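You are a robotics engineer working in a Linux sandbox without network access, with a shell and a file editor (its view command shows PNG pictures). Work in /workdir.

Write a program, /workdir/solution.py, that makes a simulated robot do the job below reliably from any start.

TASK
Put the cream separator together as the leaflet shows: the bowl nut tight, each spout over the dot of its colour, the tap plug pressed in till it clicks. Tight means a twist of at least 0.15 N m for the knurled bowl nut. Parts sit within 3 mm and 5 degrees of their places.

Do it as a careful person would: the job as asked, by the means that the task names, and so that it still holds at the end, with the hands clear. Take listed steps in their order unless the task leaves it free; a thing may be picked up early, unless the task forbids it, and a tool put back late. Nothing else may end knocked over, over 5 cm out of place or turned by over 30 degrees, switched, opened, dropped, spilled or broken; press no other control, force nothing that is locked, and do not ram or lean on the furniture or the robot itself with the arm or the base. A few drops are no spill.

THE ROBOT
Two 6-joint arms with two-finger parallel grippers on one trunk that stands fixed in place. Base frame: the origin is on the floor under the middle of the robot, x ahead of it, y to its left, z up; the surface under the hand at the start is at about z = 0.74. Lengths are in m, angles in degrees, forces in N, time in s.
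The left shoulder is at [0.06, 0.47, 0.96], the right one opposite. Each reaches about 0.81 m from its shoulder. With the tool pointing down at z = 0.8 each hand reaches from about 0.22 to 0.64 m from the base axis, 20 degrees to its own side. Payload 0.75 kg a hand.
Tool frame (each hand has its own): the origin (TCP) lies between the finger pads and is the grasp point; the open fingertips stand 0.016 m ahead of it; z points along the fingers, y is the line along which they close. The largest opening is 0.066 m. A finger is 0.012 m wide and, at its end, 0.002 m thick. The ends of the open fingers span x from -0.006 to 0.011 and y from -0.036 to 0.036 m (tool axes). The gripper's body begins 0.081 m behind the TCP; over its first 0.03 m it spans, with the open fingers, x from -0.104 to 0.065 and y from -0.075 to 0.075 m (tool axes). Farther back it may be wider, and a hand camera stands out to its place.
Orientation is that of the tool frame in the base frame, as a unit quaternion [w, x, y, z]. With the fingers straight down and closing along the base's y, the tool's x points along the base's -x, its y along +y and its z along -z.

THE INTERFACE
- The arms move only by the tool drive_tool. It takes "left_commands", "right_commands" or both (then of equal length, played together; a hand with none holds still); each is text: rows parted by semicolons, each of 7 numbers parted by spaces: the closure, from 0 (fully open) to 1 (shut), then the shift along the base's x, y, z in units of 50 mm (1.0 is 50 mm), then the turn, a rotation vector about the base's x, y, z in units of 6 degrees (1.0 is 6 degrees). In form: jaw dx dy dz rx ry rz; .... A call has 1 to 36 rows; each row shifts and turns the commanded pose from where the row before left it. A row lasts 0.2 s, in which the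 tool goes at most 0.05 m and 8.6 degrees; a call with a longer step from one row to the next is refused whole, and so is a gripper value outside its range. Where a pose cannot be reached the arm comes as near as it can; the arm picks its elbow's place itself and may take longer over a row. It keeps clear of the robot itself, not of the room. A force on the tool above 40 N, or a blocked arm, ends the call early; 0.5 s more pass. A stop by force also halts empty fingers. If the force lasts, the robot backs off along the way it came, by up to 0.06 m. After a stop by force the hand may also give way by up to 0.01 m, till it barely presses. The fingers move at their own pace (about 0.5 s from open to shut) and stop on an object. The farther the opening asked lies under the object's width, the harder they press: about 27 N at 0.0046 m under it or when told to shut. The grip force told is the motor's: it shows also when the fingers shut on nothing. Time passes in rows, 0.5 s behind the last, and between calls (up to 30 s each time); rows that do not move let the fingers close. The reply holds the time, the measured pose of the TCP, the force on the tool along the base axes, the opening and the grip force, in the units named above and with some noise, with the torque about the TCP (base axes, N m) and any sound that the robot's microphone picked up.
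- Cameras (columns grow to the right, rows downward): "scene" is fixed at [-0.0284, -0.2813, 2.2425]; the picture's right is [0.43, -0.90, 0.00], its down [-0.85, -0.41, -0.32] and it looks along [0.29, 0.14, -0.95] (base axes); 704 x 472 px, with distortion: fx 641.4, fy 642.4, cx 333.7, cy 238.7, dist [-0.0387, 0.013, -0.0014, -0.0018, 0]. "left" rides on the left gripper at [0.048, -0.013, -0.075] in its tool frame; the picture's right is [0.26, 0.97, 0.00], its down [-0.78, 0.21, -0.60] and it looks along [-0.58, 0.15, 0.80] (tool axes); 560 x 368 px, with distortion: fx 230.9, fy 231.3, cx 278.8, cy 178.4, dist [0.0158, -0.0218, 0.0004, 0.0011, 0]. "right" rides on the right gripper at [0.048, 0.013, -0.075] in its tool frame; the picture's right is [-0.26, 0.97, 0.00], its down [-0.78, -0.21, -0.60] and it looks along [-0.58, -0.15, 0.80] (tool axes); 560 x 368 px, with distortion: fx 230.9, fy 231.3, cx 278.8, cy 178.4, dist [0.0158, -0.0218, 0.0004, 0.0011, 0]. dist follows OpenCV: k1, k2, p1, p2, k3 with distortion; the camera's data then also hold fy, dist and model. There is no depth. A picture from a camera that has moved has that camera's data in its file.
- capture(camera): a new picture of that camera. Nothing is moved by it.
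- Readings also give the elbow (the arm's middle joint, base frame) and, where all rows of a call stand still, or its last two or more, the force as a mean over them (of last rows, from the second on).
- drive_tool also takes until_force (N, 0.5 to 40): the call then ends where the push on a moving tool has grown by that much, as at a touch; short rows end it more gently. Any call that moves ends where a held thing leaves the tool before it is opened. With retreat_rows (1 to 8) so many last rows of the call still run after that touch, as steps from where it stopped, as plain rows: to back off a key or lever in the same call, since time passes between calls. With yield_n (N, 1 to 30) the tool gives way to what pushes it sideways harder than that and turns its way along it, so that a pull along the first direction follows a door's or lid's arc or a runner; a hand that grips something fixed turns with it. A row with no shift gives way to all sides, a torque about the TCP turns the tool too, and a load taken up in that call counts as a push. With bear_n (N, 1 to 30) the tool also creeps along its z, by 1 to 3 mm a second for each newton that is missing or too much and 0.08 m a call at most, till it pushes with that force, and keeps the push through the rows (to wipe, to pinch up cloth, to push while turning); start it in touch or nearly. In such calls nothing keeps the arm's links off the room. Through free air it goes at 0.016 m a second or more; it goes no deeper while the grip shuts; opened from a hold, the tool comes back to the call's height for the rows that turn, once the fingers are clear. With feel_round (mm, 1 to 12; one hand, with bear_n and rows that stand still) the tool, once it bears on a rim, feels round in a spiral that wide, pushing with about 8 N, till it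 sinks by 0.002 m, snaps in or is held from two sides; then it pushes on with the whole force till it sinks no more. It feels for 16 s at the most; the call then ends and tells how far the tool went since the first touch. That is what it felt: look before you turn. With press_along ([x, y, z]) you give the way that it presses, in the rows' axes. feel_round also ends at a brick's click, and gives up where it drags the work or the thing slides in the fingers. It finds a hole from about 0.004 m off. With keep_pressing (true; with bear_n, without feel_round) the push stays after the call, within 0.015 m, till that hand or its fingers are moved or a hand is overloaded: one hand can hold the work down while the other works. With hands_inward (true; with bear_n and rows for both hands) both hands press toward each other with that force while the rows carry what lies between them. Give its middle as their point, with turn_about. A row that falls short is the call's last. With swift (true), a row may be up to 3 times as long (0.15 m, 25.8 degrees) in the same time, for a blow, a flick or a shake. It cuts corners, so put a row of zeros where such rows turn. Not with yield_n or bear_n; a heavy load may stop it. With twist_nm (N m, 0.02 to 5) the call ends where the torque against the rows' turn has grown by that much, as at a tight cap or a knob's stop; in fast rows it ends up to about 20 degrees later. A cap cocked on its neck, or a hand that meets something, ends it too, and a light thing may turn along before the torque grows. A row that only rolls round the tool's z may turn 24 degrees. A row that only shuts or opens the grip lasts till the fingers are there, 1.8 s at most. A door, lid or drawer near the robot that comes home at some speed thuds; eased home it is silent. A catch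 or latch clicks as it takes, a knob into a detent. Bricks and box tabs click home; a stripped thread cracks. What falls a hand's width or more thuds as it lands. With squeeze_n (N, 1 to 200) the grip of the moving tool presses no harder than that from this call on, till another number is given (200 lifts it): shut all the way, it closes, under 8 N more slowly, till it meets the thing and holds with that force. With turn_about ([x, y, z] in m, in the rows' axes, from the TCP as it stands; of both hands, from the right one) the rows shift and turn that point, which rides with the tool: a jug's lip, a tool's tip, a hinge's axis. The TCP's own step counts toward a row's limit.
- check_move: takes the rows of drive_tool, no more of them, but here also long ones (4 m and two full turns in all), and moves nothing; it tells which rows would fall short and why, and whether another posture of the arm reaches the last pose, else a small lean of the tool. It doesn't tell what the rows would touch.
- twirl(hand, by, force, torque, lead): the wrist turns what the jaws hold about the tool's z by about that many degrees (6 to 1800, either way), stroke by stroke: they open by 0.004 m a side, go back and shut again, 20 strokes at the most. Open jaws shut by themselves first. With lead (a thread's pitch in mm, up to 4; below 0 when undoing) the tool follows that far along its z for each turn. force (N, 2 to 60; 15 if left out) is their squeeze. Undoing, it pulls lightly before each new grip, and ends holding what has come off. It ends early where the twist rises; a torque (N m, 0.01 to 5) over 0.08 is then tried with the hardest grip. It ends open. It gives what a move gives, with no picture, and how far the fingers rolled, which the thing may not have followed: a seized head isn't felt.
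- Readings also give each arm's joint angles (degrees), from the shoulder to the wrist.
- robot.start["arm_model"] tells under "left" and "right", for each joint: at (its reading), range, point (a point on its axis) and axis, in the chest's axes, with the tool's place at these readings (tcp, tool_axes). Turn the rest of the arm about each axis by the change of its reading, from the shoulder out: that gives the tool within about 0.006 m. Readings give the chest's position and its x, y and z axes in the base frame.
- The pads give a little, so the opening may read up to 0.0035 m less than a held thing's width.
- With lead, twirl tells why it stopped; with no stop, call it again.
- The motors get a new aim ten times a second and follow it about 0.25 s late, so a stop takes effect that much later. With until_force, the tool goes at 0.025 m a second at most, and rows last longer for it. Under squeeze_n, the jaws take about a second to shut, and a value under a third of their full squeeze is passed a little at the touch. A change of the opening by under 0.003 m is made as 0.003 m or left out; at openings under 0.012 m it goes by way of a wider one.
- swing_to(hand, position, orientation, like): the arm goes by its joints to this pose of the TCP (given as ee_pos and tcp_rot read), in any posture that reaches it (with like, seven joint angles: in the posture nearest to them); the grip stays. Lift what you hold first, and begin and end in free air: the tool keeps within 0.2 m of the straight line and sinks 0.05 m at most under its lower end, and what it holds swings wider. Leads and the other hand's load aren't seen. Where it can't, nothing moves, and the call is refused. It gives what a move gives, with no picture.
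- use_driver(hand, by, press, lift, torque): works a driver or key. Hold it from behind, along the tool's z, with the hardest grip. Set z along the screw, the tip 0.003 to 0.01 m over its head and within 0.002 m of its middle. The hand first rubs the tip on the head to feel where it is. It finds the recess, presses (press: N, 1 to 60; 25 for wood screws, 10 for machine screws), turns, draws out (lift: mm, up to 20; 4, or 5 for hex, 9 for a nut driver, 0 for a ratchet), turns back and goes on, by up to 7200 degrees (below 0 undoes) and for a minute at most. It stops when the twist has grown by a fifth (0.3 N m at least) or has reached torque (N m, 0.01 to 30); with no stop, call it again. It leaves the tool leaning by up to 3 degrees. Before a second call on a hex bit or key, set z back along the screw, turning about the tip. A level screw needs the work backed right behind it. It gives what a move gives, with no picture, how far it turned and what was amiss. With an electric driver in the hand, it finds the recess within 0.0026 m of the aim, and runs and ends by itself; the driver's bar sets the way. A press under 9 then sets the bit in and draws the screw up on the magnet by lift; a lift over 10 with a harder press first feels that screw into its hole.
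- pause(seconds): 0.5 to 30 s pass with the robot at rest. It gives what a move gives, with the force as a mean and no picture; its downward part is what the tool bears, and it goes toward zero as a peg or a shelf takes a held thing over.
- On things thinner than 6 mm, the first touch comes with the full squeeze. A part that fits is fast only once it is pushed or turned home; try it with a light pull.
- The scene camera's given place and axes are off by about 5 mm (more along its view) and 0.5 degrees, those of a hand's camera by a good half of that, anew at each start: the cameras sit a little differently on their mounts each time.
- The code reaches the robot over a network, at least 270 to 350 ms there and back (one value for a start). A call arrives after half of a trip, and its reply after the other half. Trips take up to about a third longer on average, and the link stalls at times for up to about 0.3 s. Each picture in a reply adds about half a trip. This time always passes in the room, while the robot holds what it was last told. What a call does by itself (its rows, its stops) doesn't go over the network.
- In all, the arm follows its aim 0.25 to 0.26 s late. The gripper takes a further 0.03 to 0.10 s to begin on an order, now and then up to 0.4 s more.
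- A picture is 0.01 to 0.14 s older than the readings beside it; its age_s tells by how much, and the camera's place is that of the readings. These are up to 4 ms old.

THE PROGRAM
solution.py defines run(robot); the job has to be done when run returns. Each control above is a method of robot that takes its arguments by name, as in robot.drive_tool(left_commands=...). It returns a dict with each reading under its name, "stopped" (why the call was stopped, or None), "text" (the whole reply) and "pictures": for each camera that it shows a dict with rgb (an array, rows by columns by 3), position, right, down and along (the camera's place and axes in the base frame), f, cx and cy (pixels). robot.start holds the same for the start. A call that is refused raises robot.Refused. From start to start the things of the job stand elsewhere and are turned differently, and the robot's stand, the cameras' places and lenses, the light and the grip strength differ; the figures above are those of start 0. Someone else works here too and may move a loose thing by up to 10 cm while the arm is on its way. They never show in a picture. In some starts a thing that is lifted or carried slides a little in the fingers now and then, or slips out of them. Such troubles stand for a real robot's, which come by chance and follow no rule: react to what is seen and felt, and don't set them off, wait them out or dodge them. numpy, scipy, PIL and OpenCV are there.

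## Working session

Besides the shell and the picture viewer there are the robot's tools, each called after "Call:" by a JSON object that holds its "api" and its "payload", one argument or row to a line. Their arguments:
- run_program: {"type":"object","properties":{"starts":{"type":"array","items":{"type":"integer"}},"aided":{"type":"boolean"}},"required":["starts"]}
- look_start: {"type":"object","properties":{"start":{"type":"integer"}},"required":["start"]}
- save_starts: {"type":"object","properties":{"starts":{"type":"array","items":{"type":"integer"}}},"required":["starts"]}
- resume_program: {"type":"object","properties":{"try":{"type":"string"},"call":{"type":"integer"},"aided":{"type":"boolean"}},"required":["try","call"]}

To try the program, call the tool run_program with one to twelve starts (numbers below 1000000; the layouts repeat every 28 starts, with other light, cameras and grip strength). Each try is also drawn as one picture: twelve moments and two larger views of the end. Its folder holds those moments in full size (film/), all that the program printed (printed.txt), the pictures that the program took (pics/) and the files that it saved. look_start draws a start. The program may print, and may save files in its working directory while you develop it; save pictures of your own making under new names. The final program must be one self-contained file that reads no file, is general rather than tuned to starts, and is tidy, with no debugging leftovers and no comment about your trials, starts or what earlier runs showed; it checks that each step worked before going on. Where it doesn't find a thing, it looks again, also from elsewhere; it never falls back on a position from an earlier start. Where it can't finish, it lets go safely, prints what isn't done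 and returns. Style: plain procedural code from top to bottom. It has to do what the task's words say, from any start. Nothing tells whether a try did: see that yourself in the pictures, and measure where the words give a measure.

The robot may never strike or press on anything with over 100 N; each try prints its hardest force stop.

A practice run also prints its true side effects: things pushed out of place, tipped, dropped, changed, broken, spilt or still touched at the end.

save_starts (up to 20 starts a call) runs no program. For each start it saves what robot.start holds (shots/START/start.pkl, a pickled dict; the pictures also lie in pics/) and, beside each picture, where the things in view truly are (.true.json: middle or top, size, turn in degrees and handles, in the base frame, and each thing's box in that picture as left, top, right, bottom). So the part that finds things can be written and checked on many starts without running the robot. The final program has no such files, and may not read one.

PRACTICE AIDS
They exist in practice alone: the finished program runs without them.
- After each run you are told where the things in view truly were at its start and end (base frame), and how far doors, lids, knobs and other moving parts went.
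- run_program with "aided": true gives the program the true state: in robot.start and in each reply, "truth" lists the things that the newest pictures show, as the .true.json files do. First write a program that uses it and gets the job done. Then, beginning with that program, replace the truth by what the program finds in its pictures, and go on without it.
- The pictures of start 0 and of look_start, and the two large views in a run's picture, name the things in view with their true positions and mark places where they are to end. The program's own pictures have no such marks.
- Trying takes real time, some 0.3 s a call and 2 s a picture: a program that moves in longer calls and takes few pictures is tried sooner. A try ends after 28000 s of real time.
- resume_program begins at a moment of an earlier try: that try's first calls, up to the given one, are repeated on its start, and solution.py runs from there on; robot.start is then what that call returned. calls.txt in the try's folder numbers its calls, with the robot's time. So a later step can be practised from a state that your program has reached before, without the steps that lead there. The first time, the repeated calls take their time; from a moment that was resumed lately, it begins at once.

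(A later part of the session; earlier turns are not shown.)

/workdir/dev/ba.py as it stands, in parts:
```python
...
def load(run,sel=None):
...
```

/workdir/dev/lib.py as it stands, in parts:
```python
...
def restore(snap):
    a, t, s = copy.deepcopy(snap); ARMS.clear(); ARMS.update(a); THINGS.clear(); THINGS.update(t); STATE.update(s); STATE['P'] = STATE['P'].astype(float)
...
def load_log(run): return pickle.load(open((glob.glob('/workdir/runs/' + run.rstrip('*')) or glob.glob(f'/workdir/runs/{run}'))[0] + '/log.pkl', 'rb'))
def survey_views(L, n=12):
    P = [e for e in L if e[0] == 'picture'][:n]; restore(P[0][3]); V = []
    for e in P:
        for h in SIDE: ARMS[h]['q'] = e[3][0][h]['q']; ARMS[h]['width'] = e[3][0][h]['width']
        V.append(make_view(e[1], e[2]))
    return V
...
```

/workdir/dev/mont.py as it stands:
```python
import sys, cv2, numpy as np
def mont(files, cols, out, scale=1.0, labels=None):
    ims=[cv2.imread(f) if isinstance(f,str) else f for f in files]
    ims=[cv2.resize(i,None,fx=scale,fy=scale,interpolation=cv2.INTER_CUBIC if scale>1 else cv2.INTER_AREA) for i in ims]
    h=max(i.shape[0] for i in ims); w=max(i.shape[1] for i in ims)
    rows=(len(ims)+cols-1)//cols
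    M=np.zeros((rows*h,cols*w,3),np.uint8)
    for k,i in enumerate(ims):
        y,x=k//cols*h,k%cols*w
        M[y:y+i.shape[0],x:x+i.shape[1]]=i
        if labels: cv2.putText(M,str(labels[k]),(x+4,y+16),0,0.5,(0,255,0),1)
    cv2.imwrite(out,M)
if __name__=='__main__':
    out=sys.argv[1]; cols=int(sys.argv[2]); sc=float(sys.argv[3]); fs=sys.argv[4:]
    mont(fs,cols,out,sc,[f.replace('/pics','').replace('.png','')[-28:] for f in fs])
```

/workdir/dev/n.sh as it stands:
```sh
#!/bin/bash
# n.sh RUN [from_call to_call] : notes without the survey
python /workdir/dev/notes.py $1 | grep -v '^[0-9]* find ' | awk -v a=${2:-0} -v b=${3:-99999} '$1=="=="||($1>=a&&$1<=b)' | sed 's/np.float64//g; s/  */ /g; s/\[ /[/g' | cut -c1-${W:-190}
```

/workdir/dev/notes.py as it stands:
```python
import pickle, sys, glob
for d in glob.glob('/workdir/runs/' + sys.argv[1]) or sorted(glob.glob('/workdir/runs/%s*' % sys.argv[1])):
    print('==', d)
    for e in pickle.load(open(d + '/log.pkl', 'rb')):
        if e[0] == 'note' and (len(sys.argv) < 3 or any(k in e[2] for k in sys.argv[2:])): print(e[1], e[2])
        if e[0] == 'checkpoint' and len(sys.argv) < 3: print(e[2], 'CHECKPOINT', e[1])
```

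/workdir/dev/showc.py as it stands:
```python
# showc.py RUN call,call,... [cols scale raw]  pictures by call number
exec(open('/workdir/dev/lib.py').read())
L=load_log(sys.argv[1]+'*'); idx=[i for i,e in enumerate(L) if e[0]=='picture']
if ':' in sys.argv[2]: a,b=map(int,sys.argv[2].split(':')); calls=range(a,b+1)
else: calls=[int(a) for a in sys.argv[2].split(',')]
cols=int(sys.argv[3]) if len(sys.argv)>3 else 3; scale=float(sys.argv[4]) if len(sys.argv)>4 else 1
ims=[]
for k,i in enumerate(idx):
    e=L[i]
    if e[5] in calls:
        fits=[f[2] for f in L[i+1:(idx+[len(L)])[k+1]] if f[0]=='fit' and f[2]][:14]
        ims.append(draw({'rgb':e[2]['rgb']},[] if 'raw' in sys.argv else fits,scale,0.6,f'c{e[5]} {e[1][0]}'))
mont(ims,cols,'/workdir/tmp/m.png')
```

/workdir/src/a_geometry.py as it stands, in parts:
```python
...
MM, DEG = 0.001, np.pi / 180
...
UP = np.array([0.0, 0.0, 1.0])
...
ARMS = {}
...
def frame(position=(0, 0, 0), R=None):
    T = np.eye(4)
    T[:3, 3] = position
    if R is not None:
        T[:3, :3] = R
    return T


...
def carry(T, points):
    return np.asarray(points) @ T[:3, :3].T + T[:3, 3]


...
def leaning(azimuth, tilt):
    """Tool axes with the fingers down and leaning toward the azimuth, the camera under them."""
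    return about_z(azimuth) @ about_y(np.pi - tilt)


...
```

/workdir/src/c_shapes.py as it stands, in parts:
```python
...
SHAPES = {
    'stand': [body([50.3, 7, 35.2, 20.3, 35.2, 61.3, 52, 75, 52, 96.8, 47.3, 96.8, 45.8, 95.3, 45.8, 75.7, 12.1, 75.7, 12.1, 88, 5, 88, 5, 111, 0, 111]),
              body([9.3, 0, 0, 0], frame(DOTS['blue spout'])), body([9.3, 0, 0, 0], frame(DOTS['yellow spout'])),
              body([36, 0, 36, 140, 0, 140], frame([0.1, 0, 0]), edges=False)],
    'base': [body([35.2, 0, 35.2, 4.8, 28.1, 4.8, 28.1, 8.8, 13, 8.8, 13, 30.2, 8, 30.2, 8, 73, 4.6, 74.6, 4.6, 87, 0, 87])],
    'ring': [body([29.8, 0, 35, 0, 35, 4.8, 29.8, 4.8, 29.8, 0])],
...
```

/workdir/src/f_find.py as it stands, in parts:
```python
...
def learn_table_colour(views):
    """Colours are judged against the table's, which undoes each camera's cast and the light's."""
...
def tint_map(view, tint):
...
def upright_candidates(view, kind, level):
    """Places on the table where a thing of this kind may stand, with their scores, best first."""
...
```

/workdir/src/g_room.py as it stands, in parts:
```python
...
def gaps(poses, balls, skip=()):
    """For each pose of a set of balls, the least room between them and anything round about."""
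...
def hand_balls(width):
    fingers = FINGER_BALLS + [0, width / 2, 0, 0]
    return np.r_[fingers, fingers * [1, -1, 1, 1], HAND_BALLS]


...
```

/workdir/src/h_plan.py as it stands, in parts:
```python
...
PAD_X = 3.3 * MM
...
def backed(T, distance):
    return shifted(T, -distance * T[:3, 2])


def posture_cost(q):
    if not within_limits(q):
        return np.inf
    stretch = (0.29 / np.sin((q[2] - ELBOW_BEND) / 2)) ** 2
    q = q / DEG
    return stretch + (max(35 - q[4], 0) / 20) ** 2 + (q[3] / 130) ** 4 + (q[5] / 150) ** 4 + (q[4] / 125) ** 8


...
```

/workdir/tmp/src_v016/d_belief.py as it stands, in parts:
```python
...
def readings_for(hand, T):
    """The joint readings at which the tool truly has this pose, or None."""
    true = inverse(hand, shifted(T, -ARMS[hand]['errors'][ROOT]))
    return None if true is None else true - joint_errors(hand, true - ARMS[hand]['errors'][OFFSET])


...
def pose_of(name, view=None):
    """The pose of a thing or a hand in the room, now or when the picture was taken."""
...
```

View /workdir/tmp/m.png

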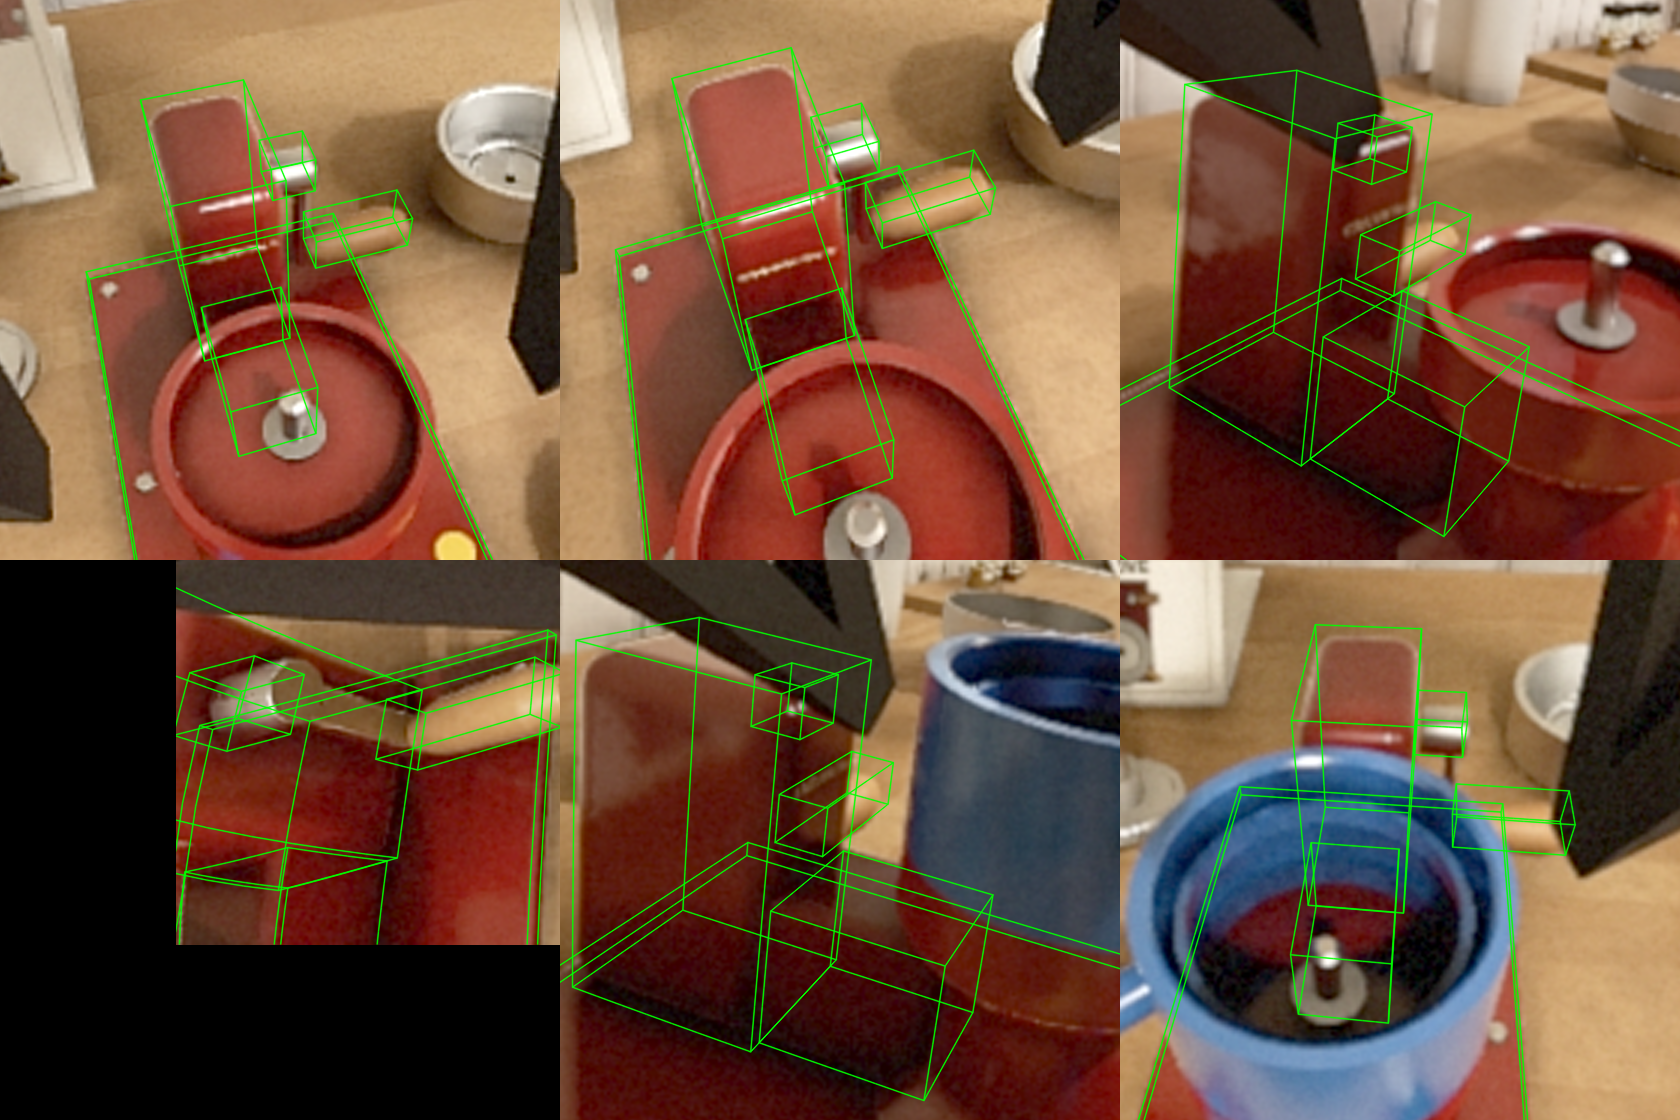

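```bash
cd /workdir && python - <<'EOF'
exec(open('/workdir/dev/lib.py').read())
ims=[]
for run in ('018_start8','018_start5','018_start17'):
    L=load_log(run); P=[e for e in L if e[0]=='picture']; V=survey_views(L); learn_table_colour(V)
    print(run,{h:a['table colour'] for h,a in ARMS.items()})
    for k in (4,5,7):
        v=V[k]; im=v['rgb'][...,::-1].copy(); m=tint_map(v,'metal')>0; im[m]=(im[m]*0.5+[127,0,127]).astype(np.uint8); ims.append(cv2.rotate(im,cv2.ROTATE_180))
        if k<6: print(k,[(round(float(s),2),T[:2,3].round(2).tolist()) for s,T in upright_candidates(v,'chamber',0)[:5]])
mont(ims,3,'/workdir/tmp/m.png')
EOF
```

```text
018_start8 {'left': array([-0.3853, -0.9196,  4.7791], dtype=float32), 'right': array([-0.3709, -0.9129,  4.9345], dtype=float32)}
4 [(0.25, [0.62, -0.33]), (0.24, [0.62, -0.34]), (0.13, [0.65, -0.61]), (0.1, [0.67, -0.32]), (0.1, [0.67, -0.63])]
5 [(0.1, [0.17, -0.7]), (0.08, [0.15, -0.65]), (0.08, [0.18, -0.61]), (0.07, [0.24, -0.72]), (0.07, [0.2, -0.51])]
018_start5 {'left': array([-0.4274, -1.048 ,  4.9836], dtype=float32), 'right': array([-0.3808, -0.9555,  5.0173], dtype=float32)}
4 [(0.22, [0.63, -0.35]), (0.13, [0.63, -0.61]), (0.12, [0.65, -0.35]), (0.11, [0.59, -0.59]), (0.1, [0.59, -0.36])]
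5 [(0.11, [0.16, -0.66]), (0.09, [0.59, -0.58]), (0.08, [0.23, -0.69]), (0.08, [0.53, -0.59]), (0.08, [0.15, -0.7])]
018_start17 {'left': array([-0.3688, -0.9111,  5.1299], dtype=float32), 'right': array([-0.3464, -0.8852,  5.1761], dtype=float32)}
4 [(0.18, [0.56, -0.34]), (0.16, [0.56, -0.33]), (0.13, [0.62, -0.6]), (0.1, [0.59, -0.58]), (0.1, [0.55, -0.33])]
5 [(0.2, [0.56, -0.33]), (0.18, [0.56, -0.34]), (0.09, [0.55, -0.58]), (0.09, [0.16, -0.68]), (0.09, [0.16, -0.69])]
```

View /workdir/tmp/m.png

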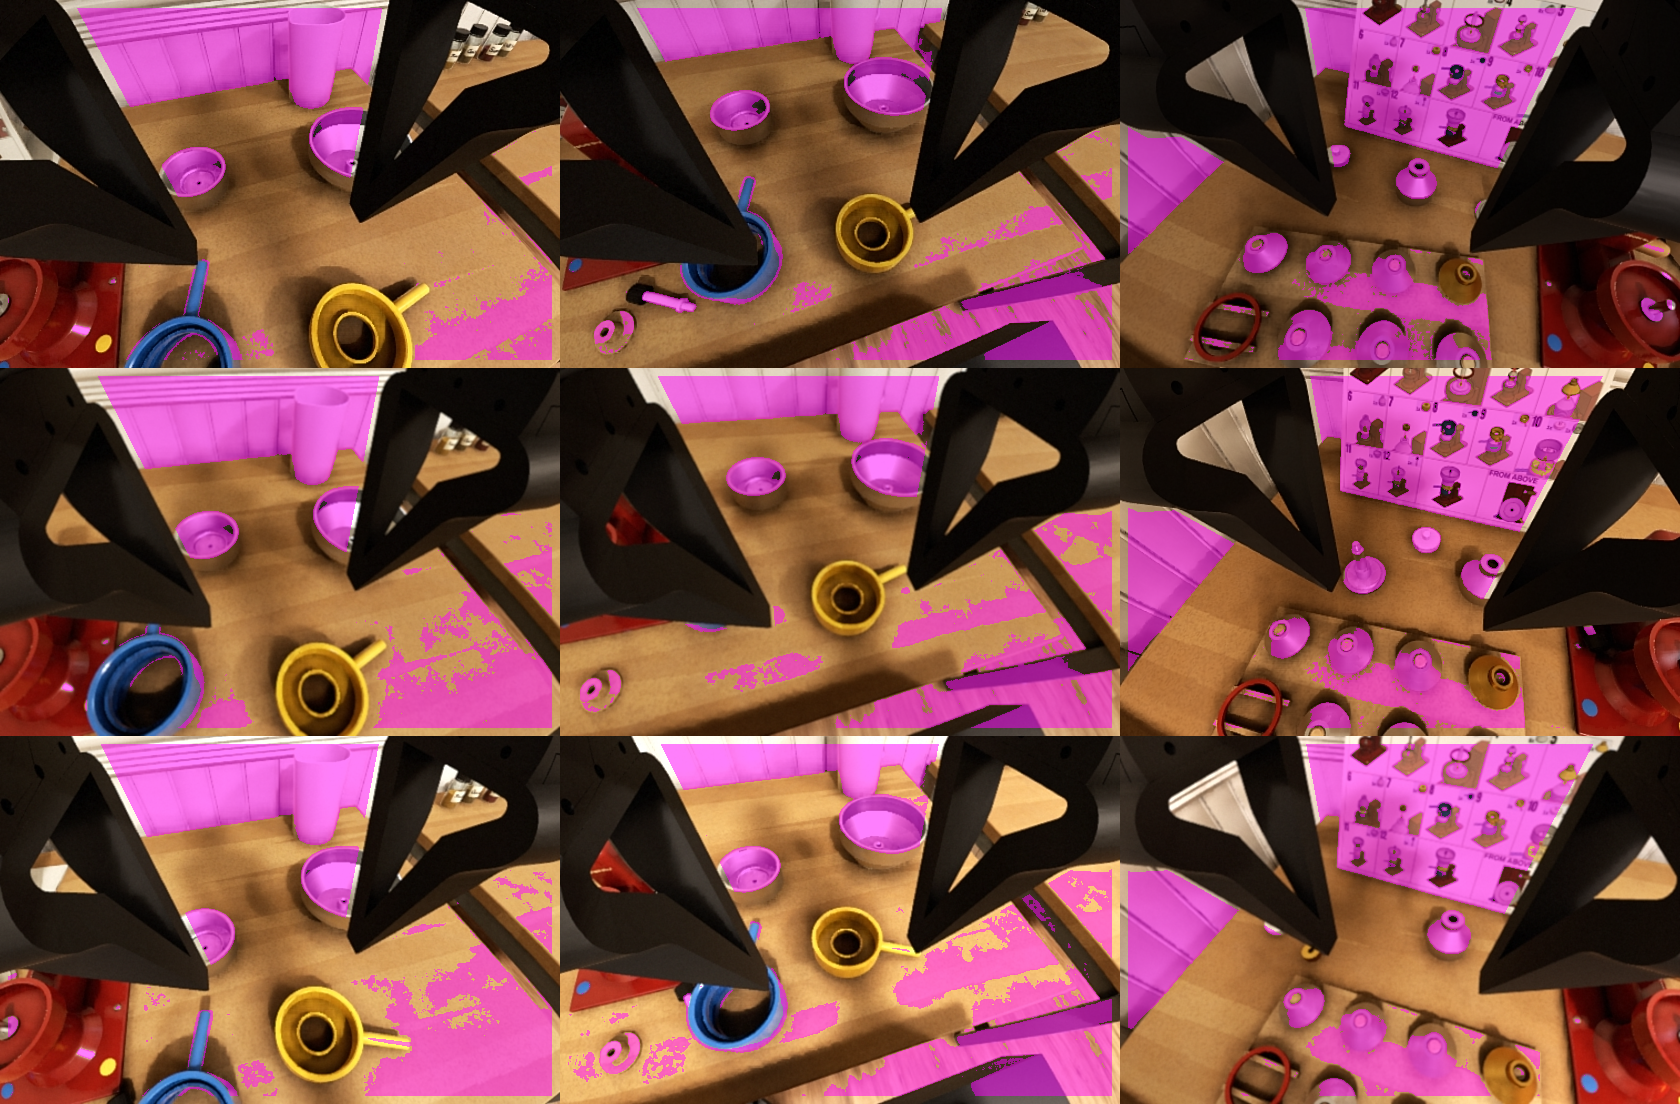

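```bash
cd /workdir && python dev/notes.py 018_start8 find | sed 's/  */ /g' | cut -c1-60 | tr '\n' ';'; python - <<'EOF'
import pickle
for e in pickle.load(open('/workdir/runs/018_start8/log.pkl','rb')):
    if e[0]=='find' and e[1] in('disc 6','disc 5','top disc'): print(e[1],[(float(a),b.tolist()) for a,b in e[2]])
EOF
ls runs | tr '\n' ' '
```

```text
== /workdir/runs/018_start8;26 find stand True [ 459. -153.3 740. ];26 find blue spout True [ 351. -313.5 740. ];26 find yellow spout True [ 328.8 -496.3 740. ];26 find ring True [316.1 287.9 758.2];26 find top disc True [453.6 36.5 758.4];26 find disc 1 True [406.9 303.9 758.8];26 find disc 2 True [423.7 214.1 758.8];26 find disc 3 True [351. 109.3 758.7];26 find disc 4 True [335.5 198.6 758.7];26 find disc 5 True [441.6 124.4 758.6];26 find disc 6 True [ 615.8 -354.8 758.9];26 find tank True [ 560.9 -622.2 740. ];26 find chamber False [773. 73. 740.];26 find hood True [593.4 133.6 740.1];26 find base True [585.1 -14.3 740. ];26 find float True [620.3 297.2 740.1];26 find nut True [630.3 367.7 740. ];26 find holder True [ 316.1 -155.5 740. ];26 find plug True [ 313.8 -251.5 746.3];top disc [(0.87, [0.45, 0.037]), (0.76, [0.45, 0.037]), (0.76, [0.45, 0.035]), (0.2, [0.59, 0.37]), (0.76, [0.445, 0.042]), (0.16, [0.58, 0.368])]
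disc 5 [(0.68, [0.44, 0.122]), (0.74, [0.438, 0.126]), (0.22, [0.594, 0.132]), (0.74, [0.434, 0.122]), (0.47, [0.569, -0.02]), (0.45, [0.616, 0.302])]
disc 6 [(0.24, [0.594, 0.132]), (0.54, [0.569, -0.02]), (0.42, [0.616, 0.302]), (0.43, [0.592, 0.302]), (0.48, [0.595, 0.141]), (0.58, [0.615, -0.353])]
002_start1 004_start0 005_start0 006_start1 006_start2 006_start3 007_start1 008_start18 008_start2 008_start7 009_start2 010_start2 011_start2 012_start2 013_start2 014_start2 014_start3 014_start7 015_start2 016_start0 016_start18 016_start2 016_start23 016_start27 016_start7 017_start2 017_start23 017_start7 018_start0 018_start13 018_start15 018_start17 018_start18 018_start2 018_start23 018_start24 018_start27 018_start5 018_start7 018_start8 
```

```bash
cd /workdir && W=150 dev/n.sh 018_start18 150 270 | grep -v 'post\|hunted\|sight\|take look' | head -44; python - <<'EOF'
exec(open('/workdir/dev/lib.py').read())
L=load_log('018_start18'); P=[e for e in L if e[0]=='picture']; restore(P[-1][3]); name='yellow spout'
pipe = carry(SHAPES[name][1]['place'], 0.104 * UP)
for hand in ['right']:
  for tilt in np.arange(20, 101, 10):
    R = leaning(np.pi, tilt*DEG); T=pose_of(name)@frame(pipe - R @ [PAD_X, 0, 8 * MM], R); q=readings_for(hand,T)
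    print(tilt, None if q is None else (q/DEG).round(), posture_cost(q), gaps([T,backed(T,0.05)],hand_balls(0.045),[name])/MM)
EOF
```

```text
== /workdir/runs/018_start18
151 inspect r float 0.59 [None, None, 0.7, 0.6] [1.2 1. 2.5 0. ] [(1.1), (0.5)]
153 inspect l float 0.59 [0.71, 0.77, 0.57, 0.67] [0.8 2. 1.6 0. ] [(0.4), (1.0)]
153 DONE float [('skim milk ', [0.387, 0.126], [0.829, 0.887], 125.0, 0), ('cream spou', [0.386, 0.074], [0.879, 0.921], -127.0, 0), ('float cham', [0
153 CHECKPOINT float
153 plan tank right 40 1.33
160 closed [0.3 1.2 -0.6] after [-0.5 0.5 -0.3] width 2.70 26.50
165 watch l tank 0.75 [None, None, 0.7, 0.71, 0.66] [1.4 27.6 0.5 0. ] [1.5 27.9 0.5 0. ]
168 watch l tank 0.77 [None, None, 0.82, None, None] [1.2 6.7 0.7 0. ] [1. 6.5 0.8 0. ]
169 down to 4.00 [-0.9 1.5 4.5] [12.5, 22.4, 3.7]
170 down to 1.50 [-1.2 0.4 2.7] [11.1, 21.6, 2.6]
171 watch l tank 0.77 [None, None, 0.84, None, None] [1.3 2.7 0.2 0. ] [0.5 4.7 1.2 0. ]
173 watch l tank 0.77 [None, None, 0.82, 0.76, None] [1.3 9.3 0.2 0. ] [1.2 9.6 0.2 0. ]
174 down to 4.00 [-0.2 0.7 1.3] [13.5, 23.4, 1.1]
175 down to 1.50 [0.4 0.5 1.2] [6.1, 10.7, -2.9]
176 watch l tank 0.76 [None, None, 0.87, None, None] [0.6 1.1 0.2 0. ] [0.4 1.1 0.3 0. ]
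179 inspect l tank 0.77 [None, None, 0.9, None, None] [0.4 0.6 0.1 0. ] [(0.3), (1.3)]
181 pipe swung blue spout -26.00 0.65
181 inspect r tank 0.64 [None, 0.77, 0.62, None, None] [0.9 0.9 0.1 0. ] [(-26.8), (1.3)]
181 turn spout blue spout left -26.79 3.26
183 watch l blue spout 0.79 [0.58, 0.82, 0.62, None, 0.69] [0.7 0.4 0.3 -26.8] [0.4 0.2 0.3 -26.9]
189 inspect r tank 0.66 [None, 0.71, 0.75, None, None] [2.3 0.3 0.4 0. ] [(-2.7), (-5.6)]
191 inspect l tank 0.75 [None, None, 0.82, None, None] [2.3 1.1 0.3 0. ] [(-2.8), (-5.6)]
191 turn spout blue spout left -2.85 3.26
193 watch l blue spout 0.79 [0.61, 0.77, 0.63, None, 0.74] [0.6 0.1 0.3 -2.8] [1.3 0. 0.3 -1.9]
199 inspect r tank 0.66 [None, 0.72, 0.72, None, None] [2.7 0.2 0.4 0. ] [(-2.1), (-5.1)]
201 inspect l tank 0.76 [None, None, 0.82, None, None] [2.8 0.7 0.3 0. ] [(-2.2), (-5.3)]
201 turn spout yellow spout right -5.29 1.80
203 watch r yellow spout 0.63 [0.59, 0.78, None, None, 0.51] [0.9 0.2 0.2 -5.3] [1. 0. 0.2 -5.6]
210 inspect l tank 0.88 [None, None, None, None, None] [1.2 0.9 0.1 0. ] [(-2.2), (0.0)]
212 pipe swung yellow spout 132.00 0.63
212 inspect r tank 0.61 [None, None, 0.6, 0.67, None] [1. -0.1 0.1 0. ] [(-2.2), (125.4)]
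212 TROUBLE tank no hand reaches the pipe of the yellow spout
214 plan tank left 30 0.45
220 closed [-0.2 -0.4 0.9] after [0.5 0.5 2.3] width 2.90 26.20
225 watch r tank 0.64 [None, None, 0.66, 0.7, 0.46] [1.2 25.9 0.6 0. ] [1.4 27.1 0.7 0. ]
228 watch r tank 0.62 [None, None, 0.64, 0.77, None] [2.1 10.3 0.3 0. ] [2.3 9.8 0.4 0. ]
229 down to 4.00 [-1. 0.3 3.6] [1.0, -0.4, 3.2]
230 down to 1.50 [0.1 0.3 0.8] [-2.4, 2.6, -0.2]
231 watch r tank 0.57 [None, None, 0.53, 0.52, None] [0.3 0.8 0.1 0. ] [0.2 0.2 0.3 0. ]
234 inspect r tank 0.66 [None, None, 0.63, None, None] [1.3 -0.1 0.2 0. ] [(-2.2), (124.7)]
236 inspect l tank 0.76 [None, None, 0.57, None, None] [1.3 0.1 0.2 0. ] [(-2.3), (124.4)]
236 TROUBLE tank no hand reaches the pipe of the yellow spout
238 plan tank left 30 0.45
20 None inf [-28.4093  12.7876]
30 None inf [-24.8186  45.5   ]
40 None inf [ 1.1814 41.2876]
50 None inf [ 2.5    36.2721]
60 None inf [ 3.5    30.0943]
70 None inf [ 4.5    23.5855]
80 None inf [ 1.2876 19.5   ]
90 None inf [-2.1062 10.0105]
100 None inf [-5.3031  0.3035]
```

```bash
cd /workdir && cat dev/truth.py; python dev/truth.py 018_start18 skim | awk '$1>=150 && $1<=215' | cut -c1-110 | head -20; python dev/showc.py 018_start18 165,168,179,181,210,212 3 1
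```

```text
# usage: truth.py RUN name...   prints a thing's true pose whenever it changes
import pickle, sys, glob
for d in sorted(glob.glob('/workdir/runs/%s*' % sys.argv[1])):
    print('==', d); last = {}; k = -1
    for e in pickle.load(open(d + '/log.pkl', 'rb')):
        if e[0] != 'picture': continue
        k += 1
        if not e[4]: continue
        for t in (e[4]['things'] if isinstance(e[4], dict) else e[4]):
            if any(n in t['name'] for n in sys.argv[2:]):
                v = (t['centre'][:2], t['foot_top_z'], t['yaw'], t['tilt'])
                if last.get(t['name']) != v: print(k, 'c%d' % e[5], t['name'], *v)
                last[t['name']] = v
```

View /workdir/tmp/m.png

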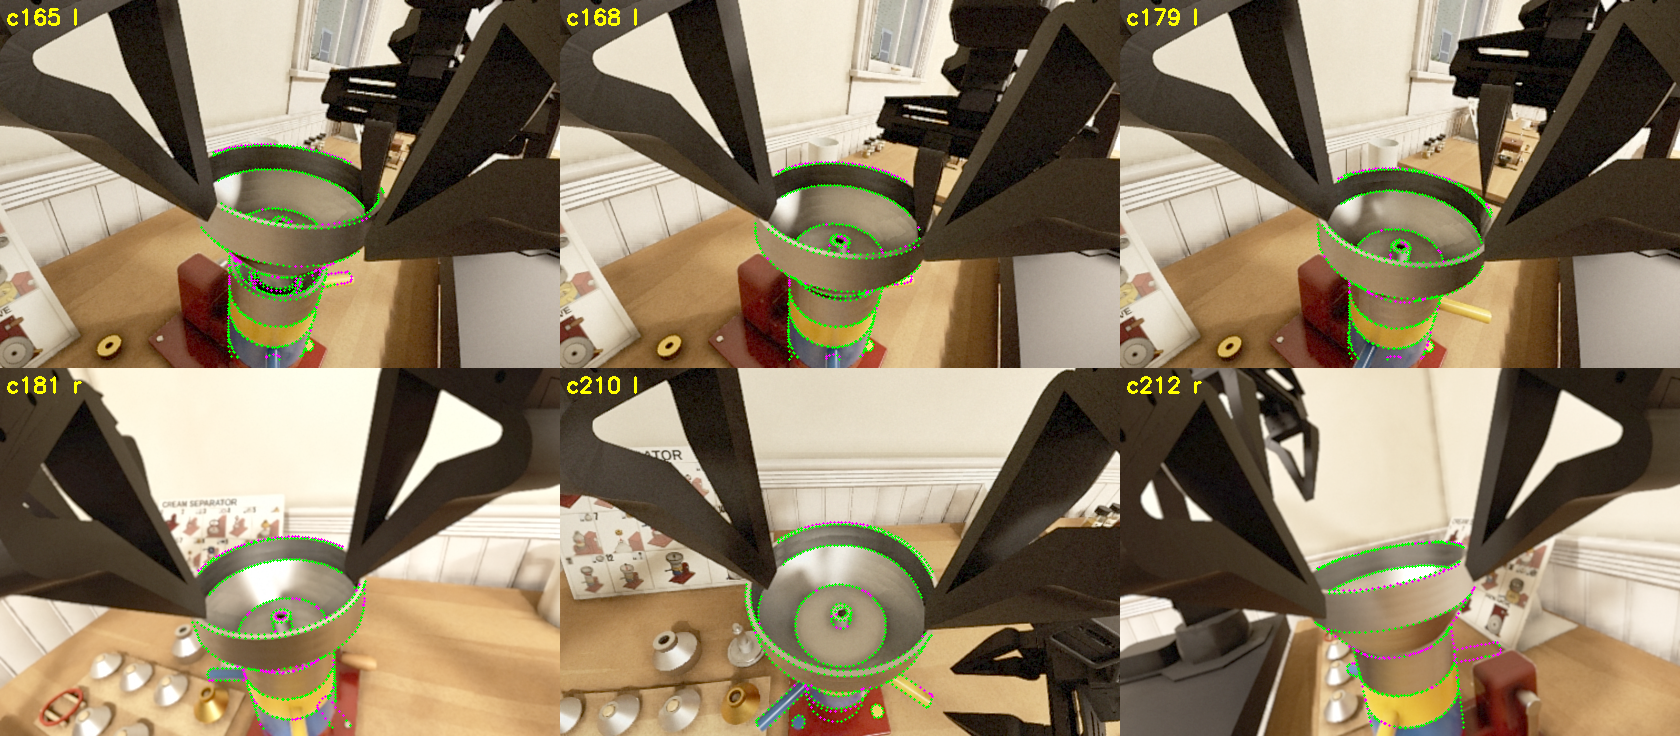

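```bash
cd /workdir && sed -i "s|for d in sorted(glob.glob('/workdir/runs/%s\*' % sys.argv\[1\])):|for d in glob.glob('/workdir/runs/' + sys.argv[1]) or sorted(glob.glob('/workdir/runs/%s*' % sys.argv[1])):|" dev/truth.py; python dev/truth.py 018_start18 spout chamber tank | awk '$1>=60' | cut -c1-100 | head -40; python dev/showc.py 018_start18 168,171,173,176 2 1.5 raw
```

```text
== /workdir/runs/018_start18
65 c148 cream spout [0.386, 0.074] [0.879, 0.921] -127.0 0
65 c148 float chamber [0.406, 0.1] [0.913, 0.959] -40.0 0
70 c162 milk tank [0.537, -0.281] [0.784, 0.867] -119.0 1
71 c164 milk tank [0.408, 0.1] [0.977, 1.06] -14.0 1
72 c165 milk tank [0.407, 0.1] [0.977, 1.06] -14.0 1
73 c167 milk tank [0.407, 0.101] [0.956, 1.039] -14.0 1
75 c171 skim milk spout [0.4, 0.131] [0.829, 0.887] 98.0 0
75 c171 cream spout [0.375, 0.085] [0.879, 0.921] -154.0 0
75 c171 float chamber [0.405, 0.1] [0.913, 0.959] -58.0 0
75 c171 milk tank [0.405, 0.101] [0.953, 1.038] -13.0 1
76 c173 milk tank [0.405, 0.101] [0.96, 1.04] -13.0 0
77 c176 milk tank [0.405, 0.1] [0.951, 1.032] -13.0 0
78 c179 milk tank [0.405, 0.1] [0.951, 1.031] -13.0 0
81 c189 skim milk spout [0.386, 0.126] [0.829, 0.887] 124.0 0
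81 c189 cream spout [0.382, 0.076] [0.879, 0.921] -131.0 0
81 c189 float chamber [0.403, 0.101] [0.913, 0.959] -36.0 0
81 c189 milk tank [0.403, 0.101] [0.951, 1.031] 8.0 0
84 c199 milk tank [0.403, 0.101] [0.951, 1.031] 9.0 0
87 c210 cream spout [0.385, 0.073] [0.879, 0.921] -127.0 0
87 c210 float chamber [0.404, 0.099] [0.913, 0.959] -32.0 0
87 c210 milk tank [0.404, 0.1] [0.951, 1.031] 13.0 0
93 c222 skim milk spout [0.387, 0.126] [0.829, 0.887] 124.0 0
93 c222 float chamber [0.404, 0.097] [0.913, 0.959] -33.0 0
93 c222 milk tank [0.403, 0.095] [0.969, 1.05] 10.0 0
94 c224 milk tank [0.406, 0.1] [0.976, 1.058] 11.0 1
96 c227 milk tank [0.406, 0.101] [0.96, 1.041] 11.0 0
97 c228 milk tank [0.406, 0.101] [0.959, 1.04] 11.0 0
98 c231 float chamber [0.405, 0.098] [0.913, 0.959] -33.0 0
98 c231 milk tank [0.406, 0.099] [0.951, 1.031] 10.0 0
105 c246 skim milk spout [0.388, 0.126] [0.829, 0.887] 123.0 0
105 c246 cream spout [0.386, 0.073] [0.879, 0.921] -128.0 0
105 c246 float chamber [0.406, 0.097] [0.913, 0.959] -34.0 0
105 c246 milk tank [0.405, 0.096] [0.969, 1.051] 8.0 0
106 c248 milk tank [0.405, 0.098] [0.977, 1.058] 8.0 0
107 c249 milk tank [0.405, 0.098] [0.977, 1.059] 8.0 0
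108 c251 milk tank [0.406, 0.099] [0.964, 1.045] 8.0 0
110 c255 milk tank [0.406, 0.098] [0.95, 1.033] 8.0 1
111 c258 milk tank [0.406, 0.097] [0.951, 1.031] 8.0 0
```

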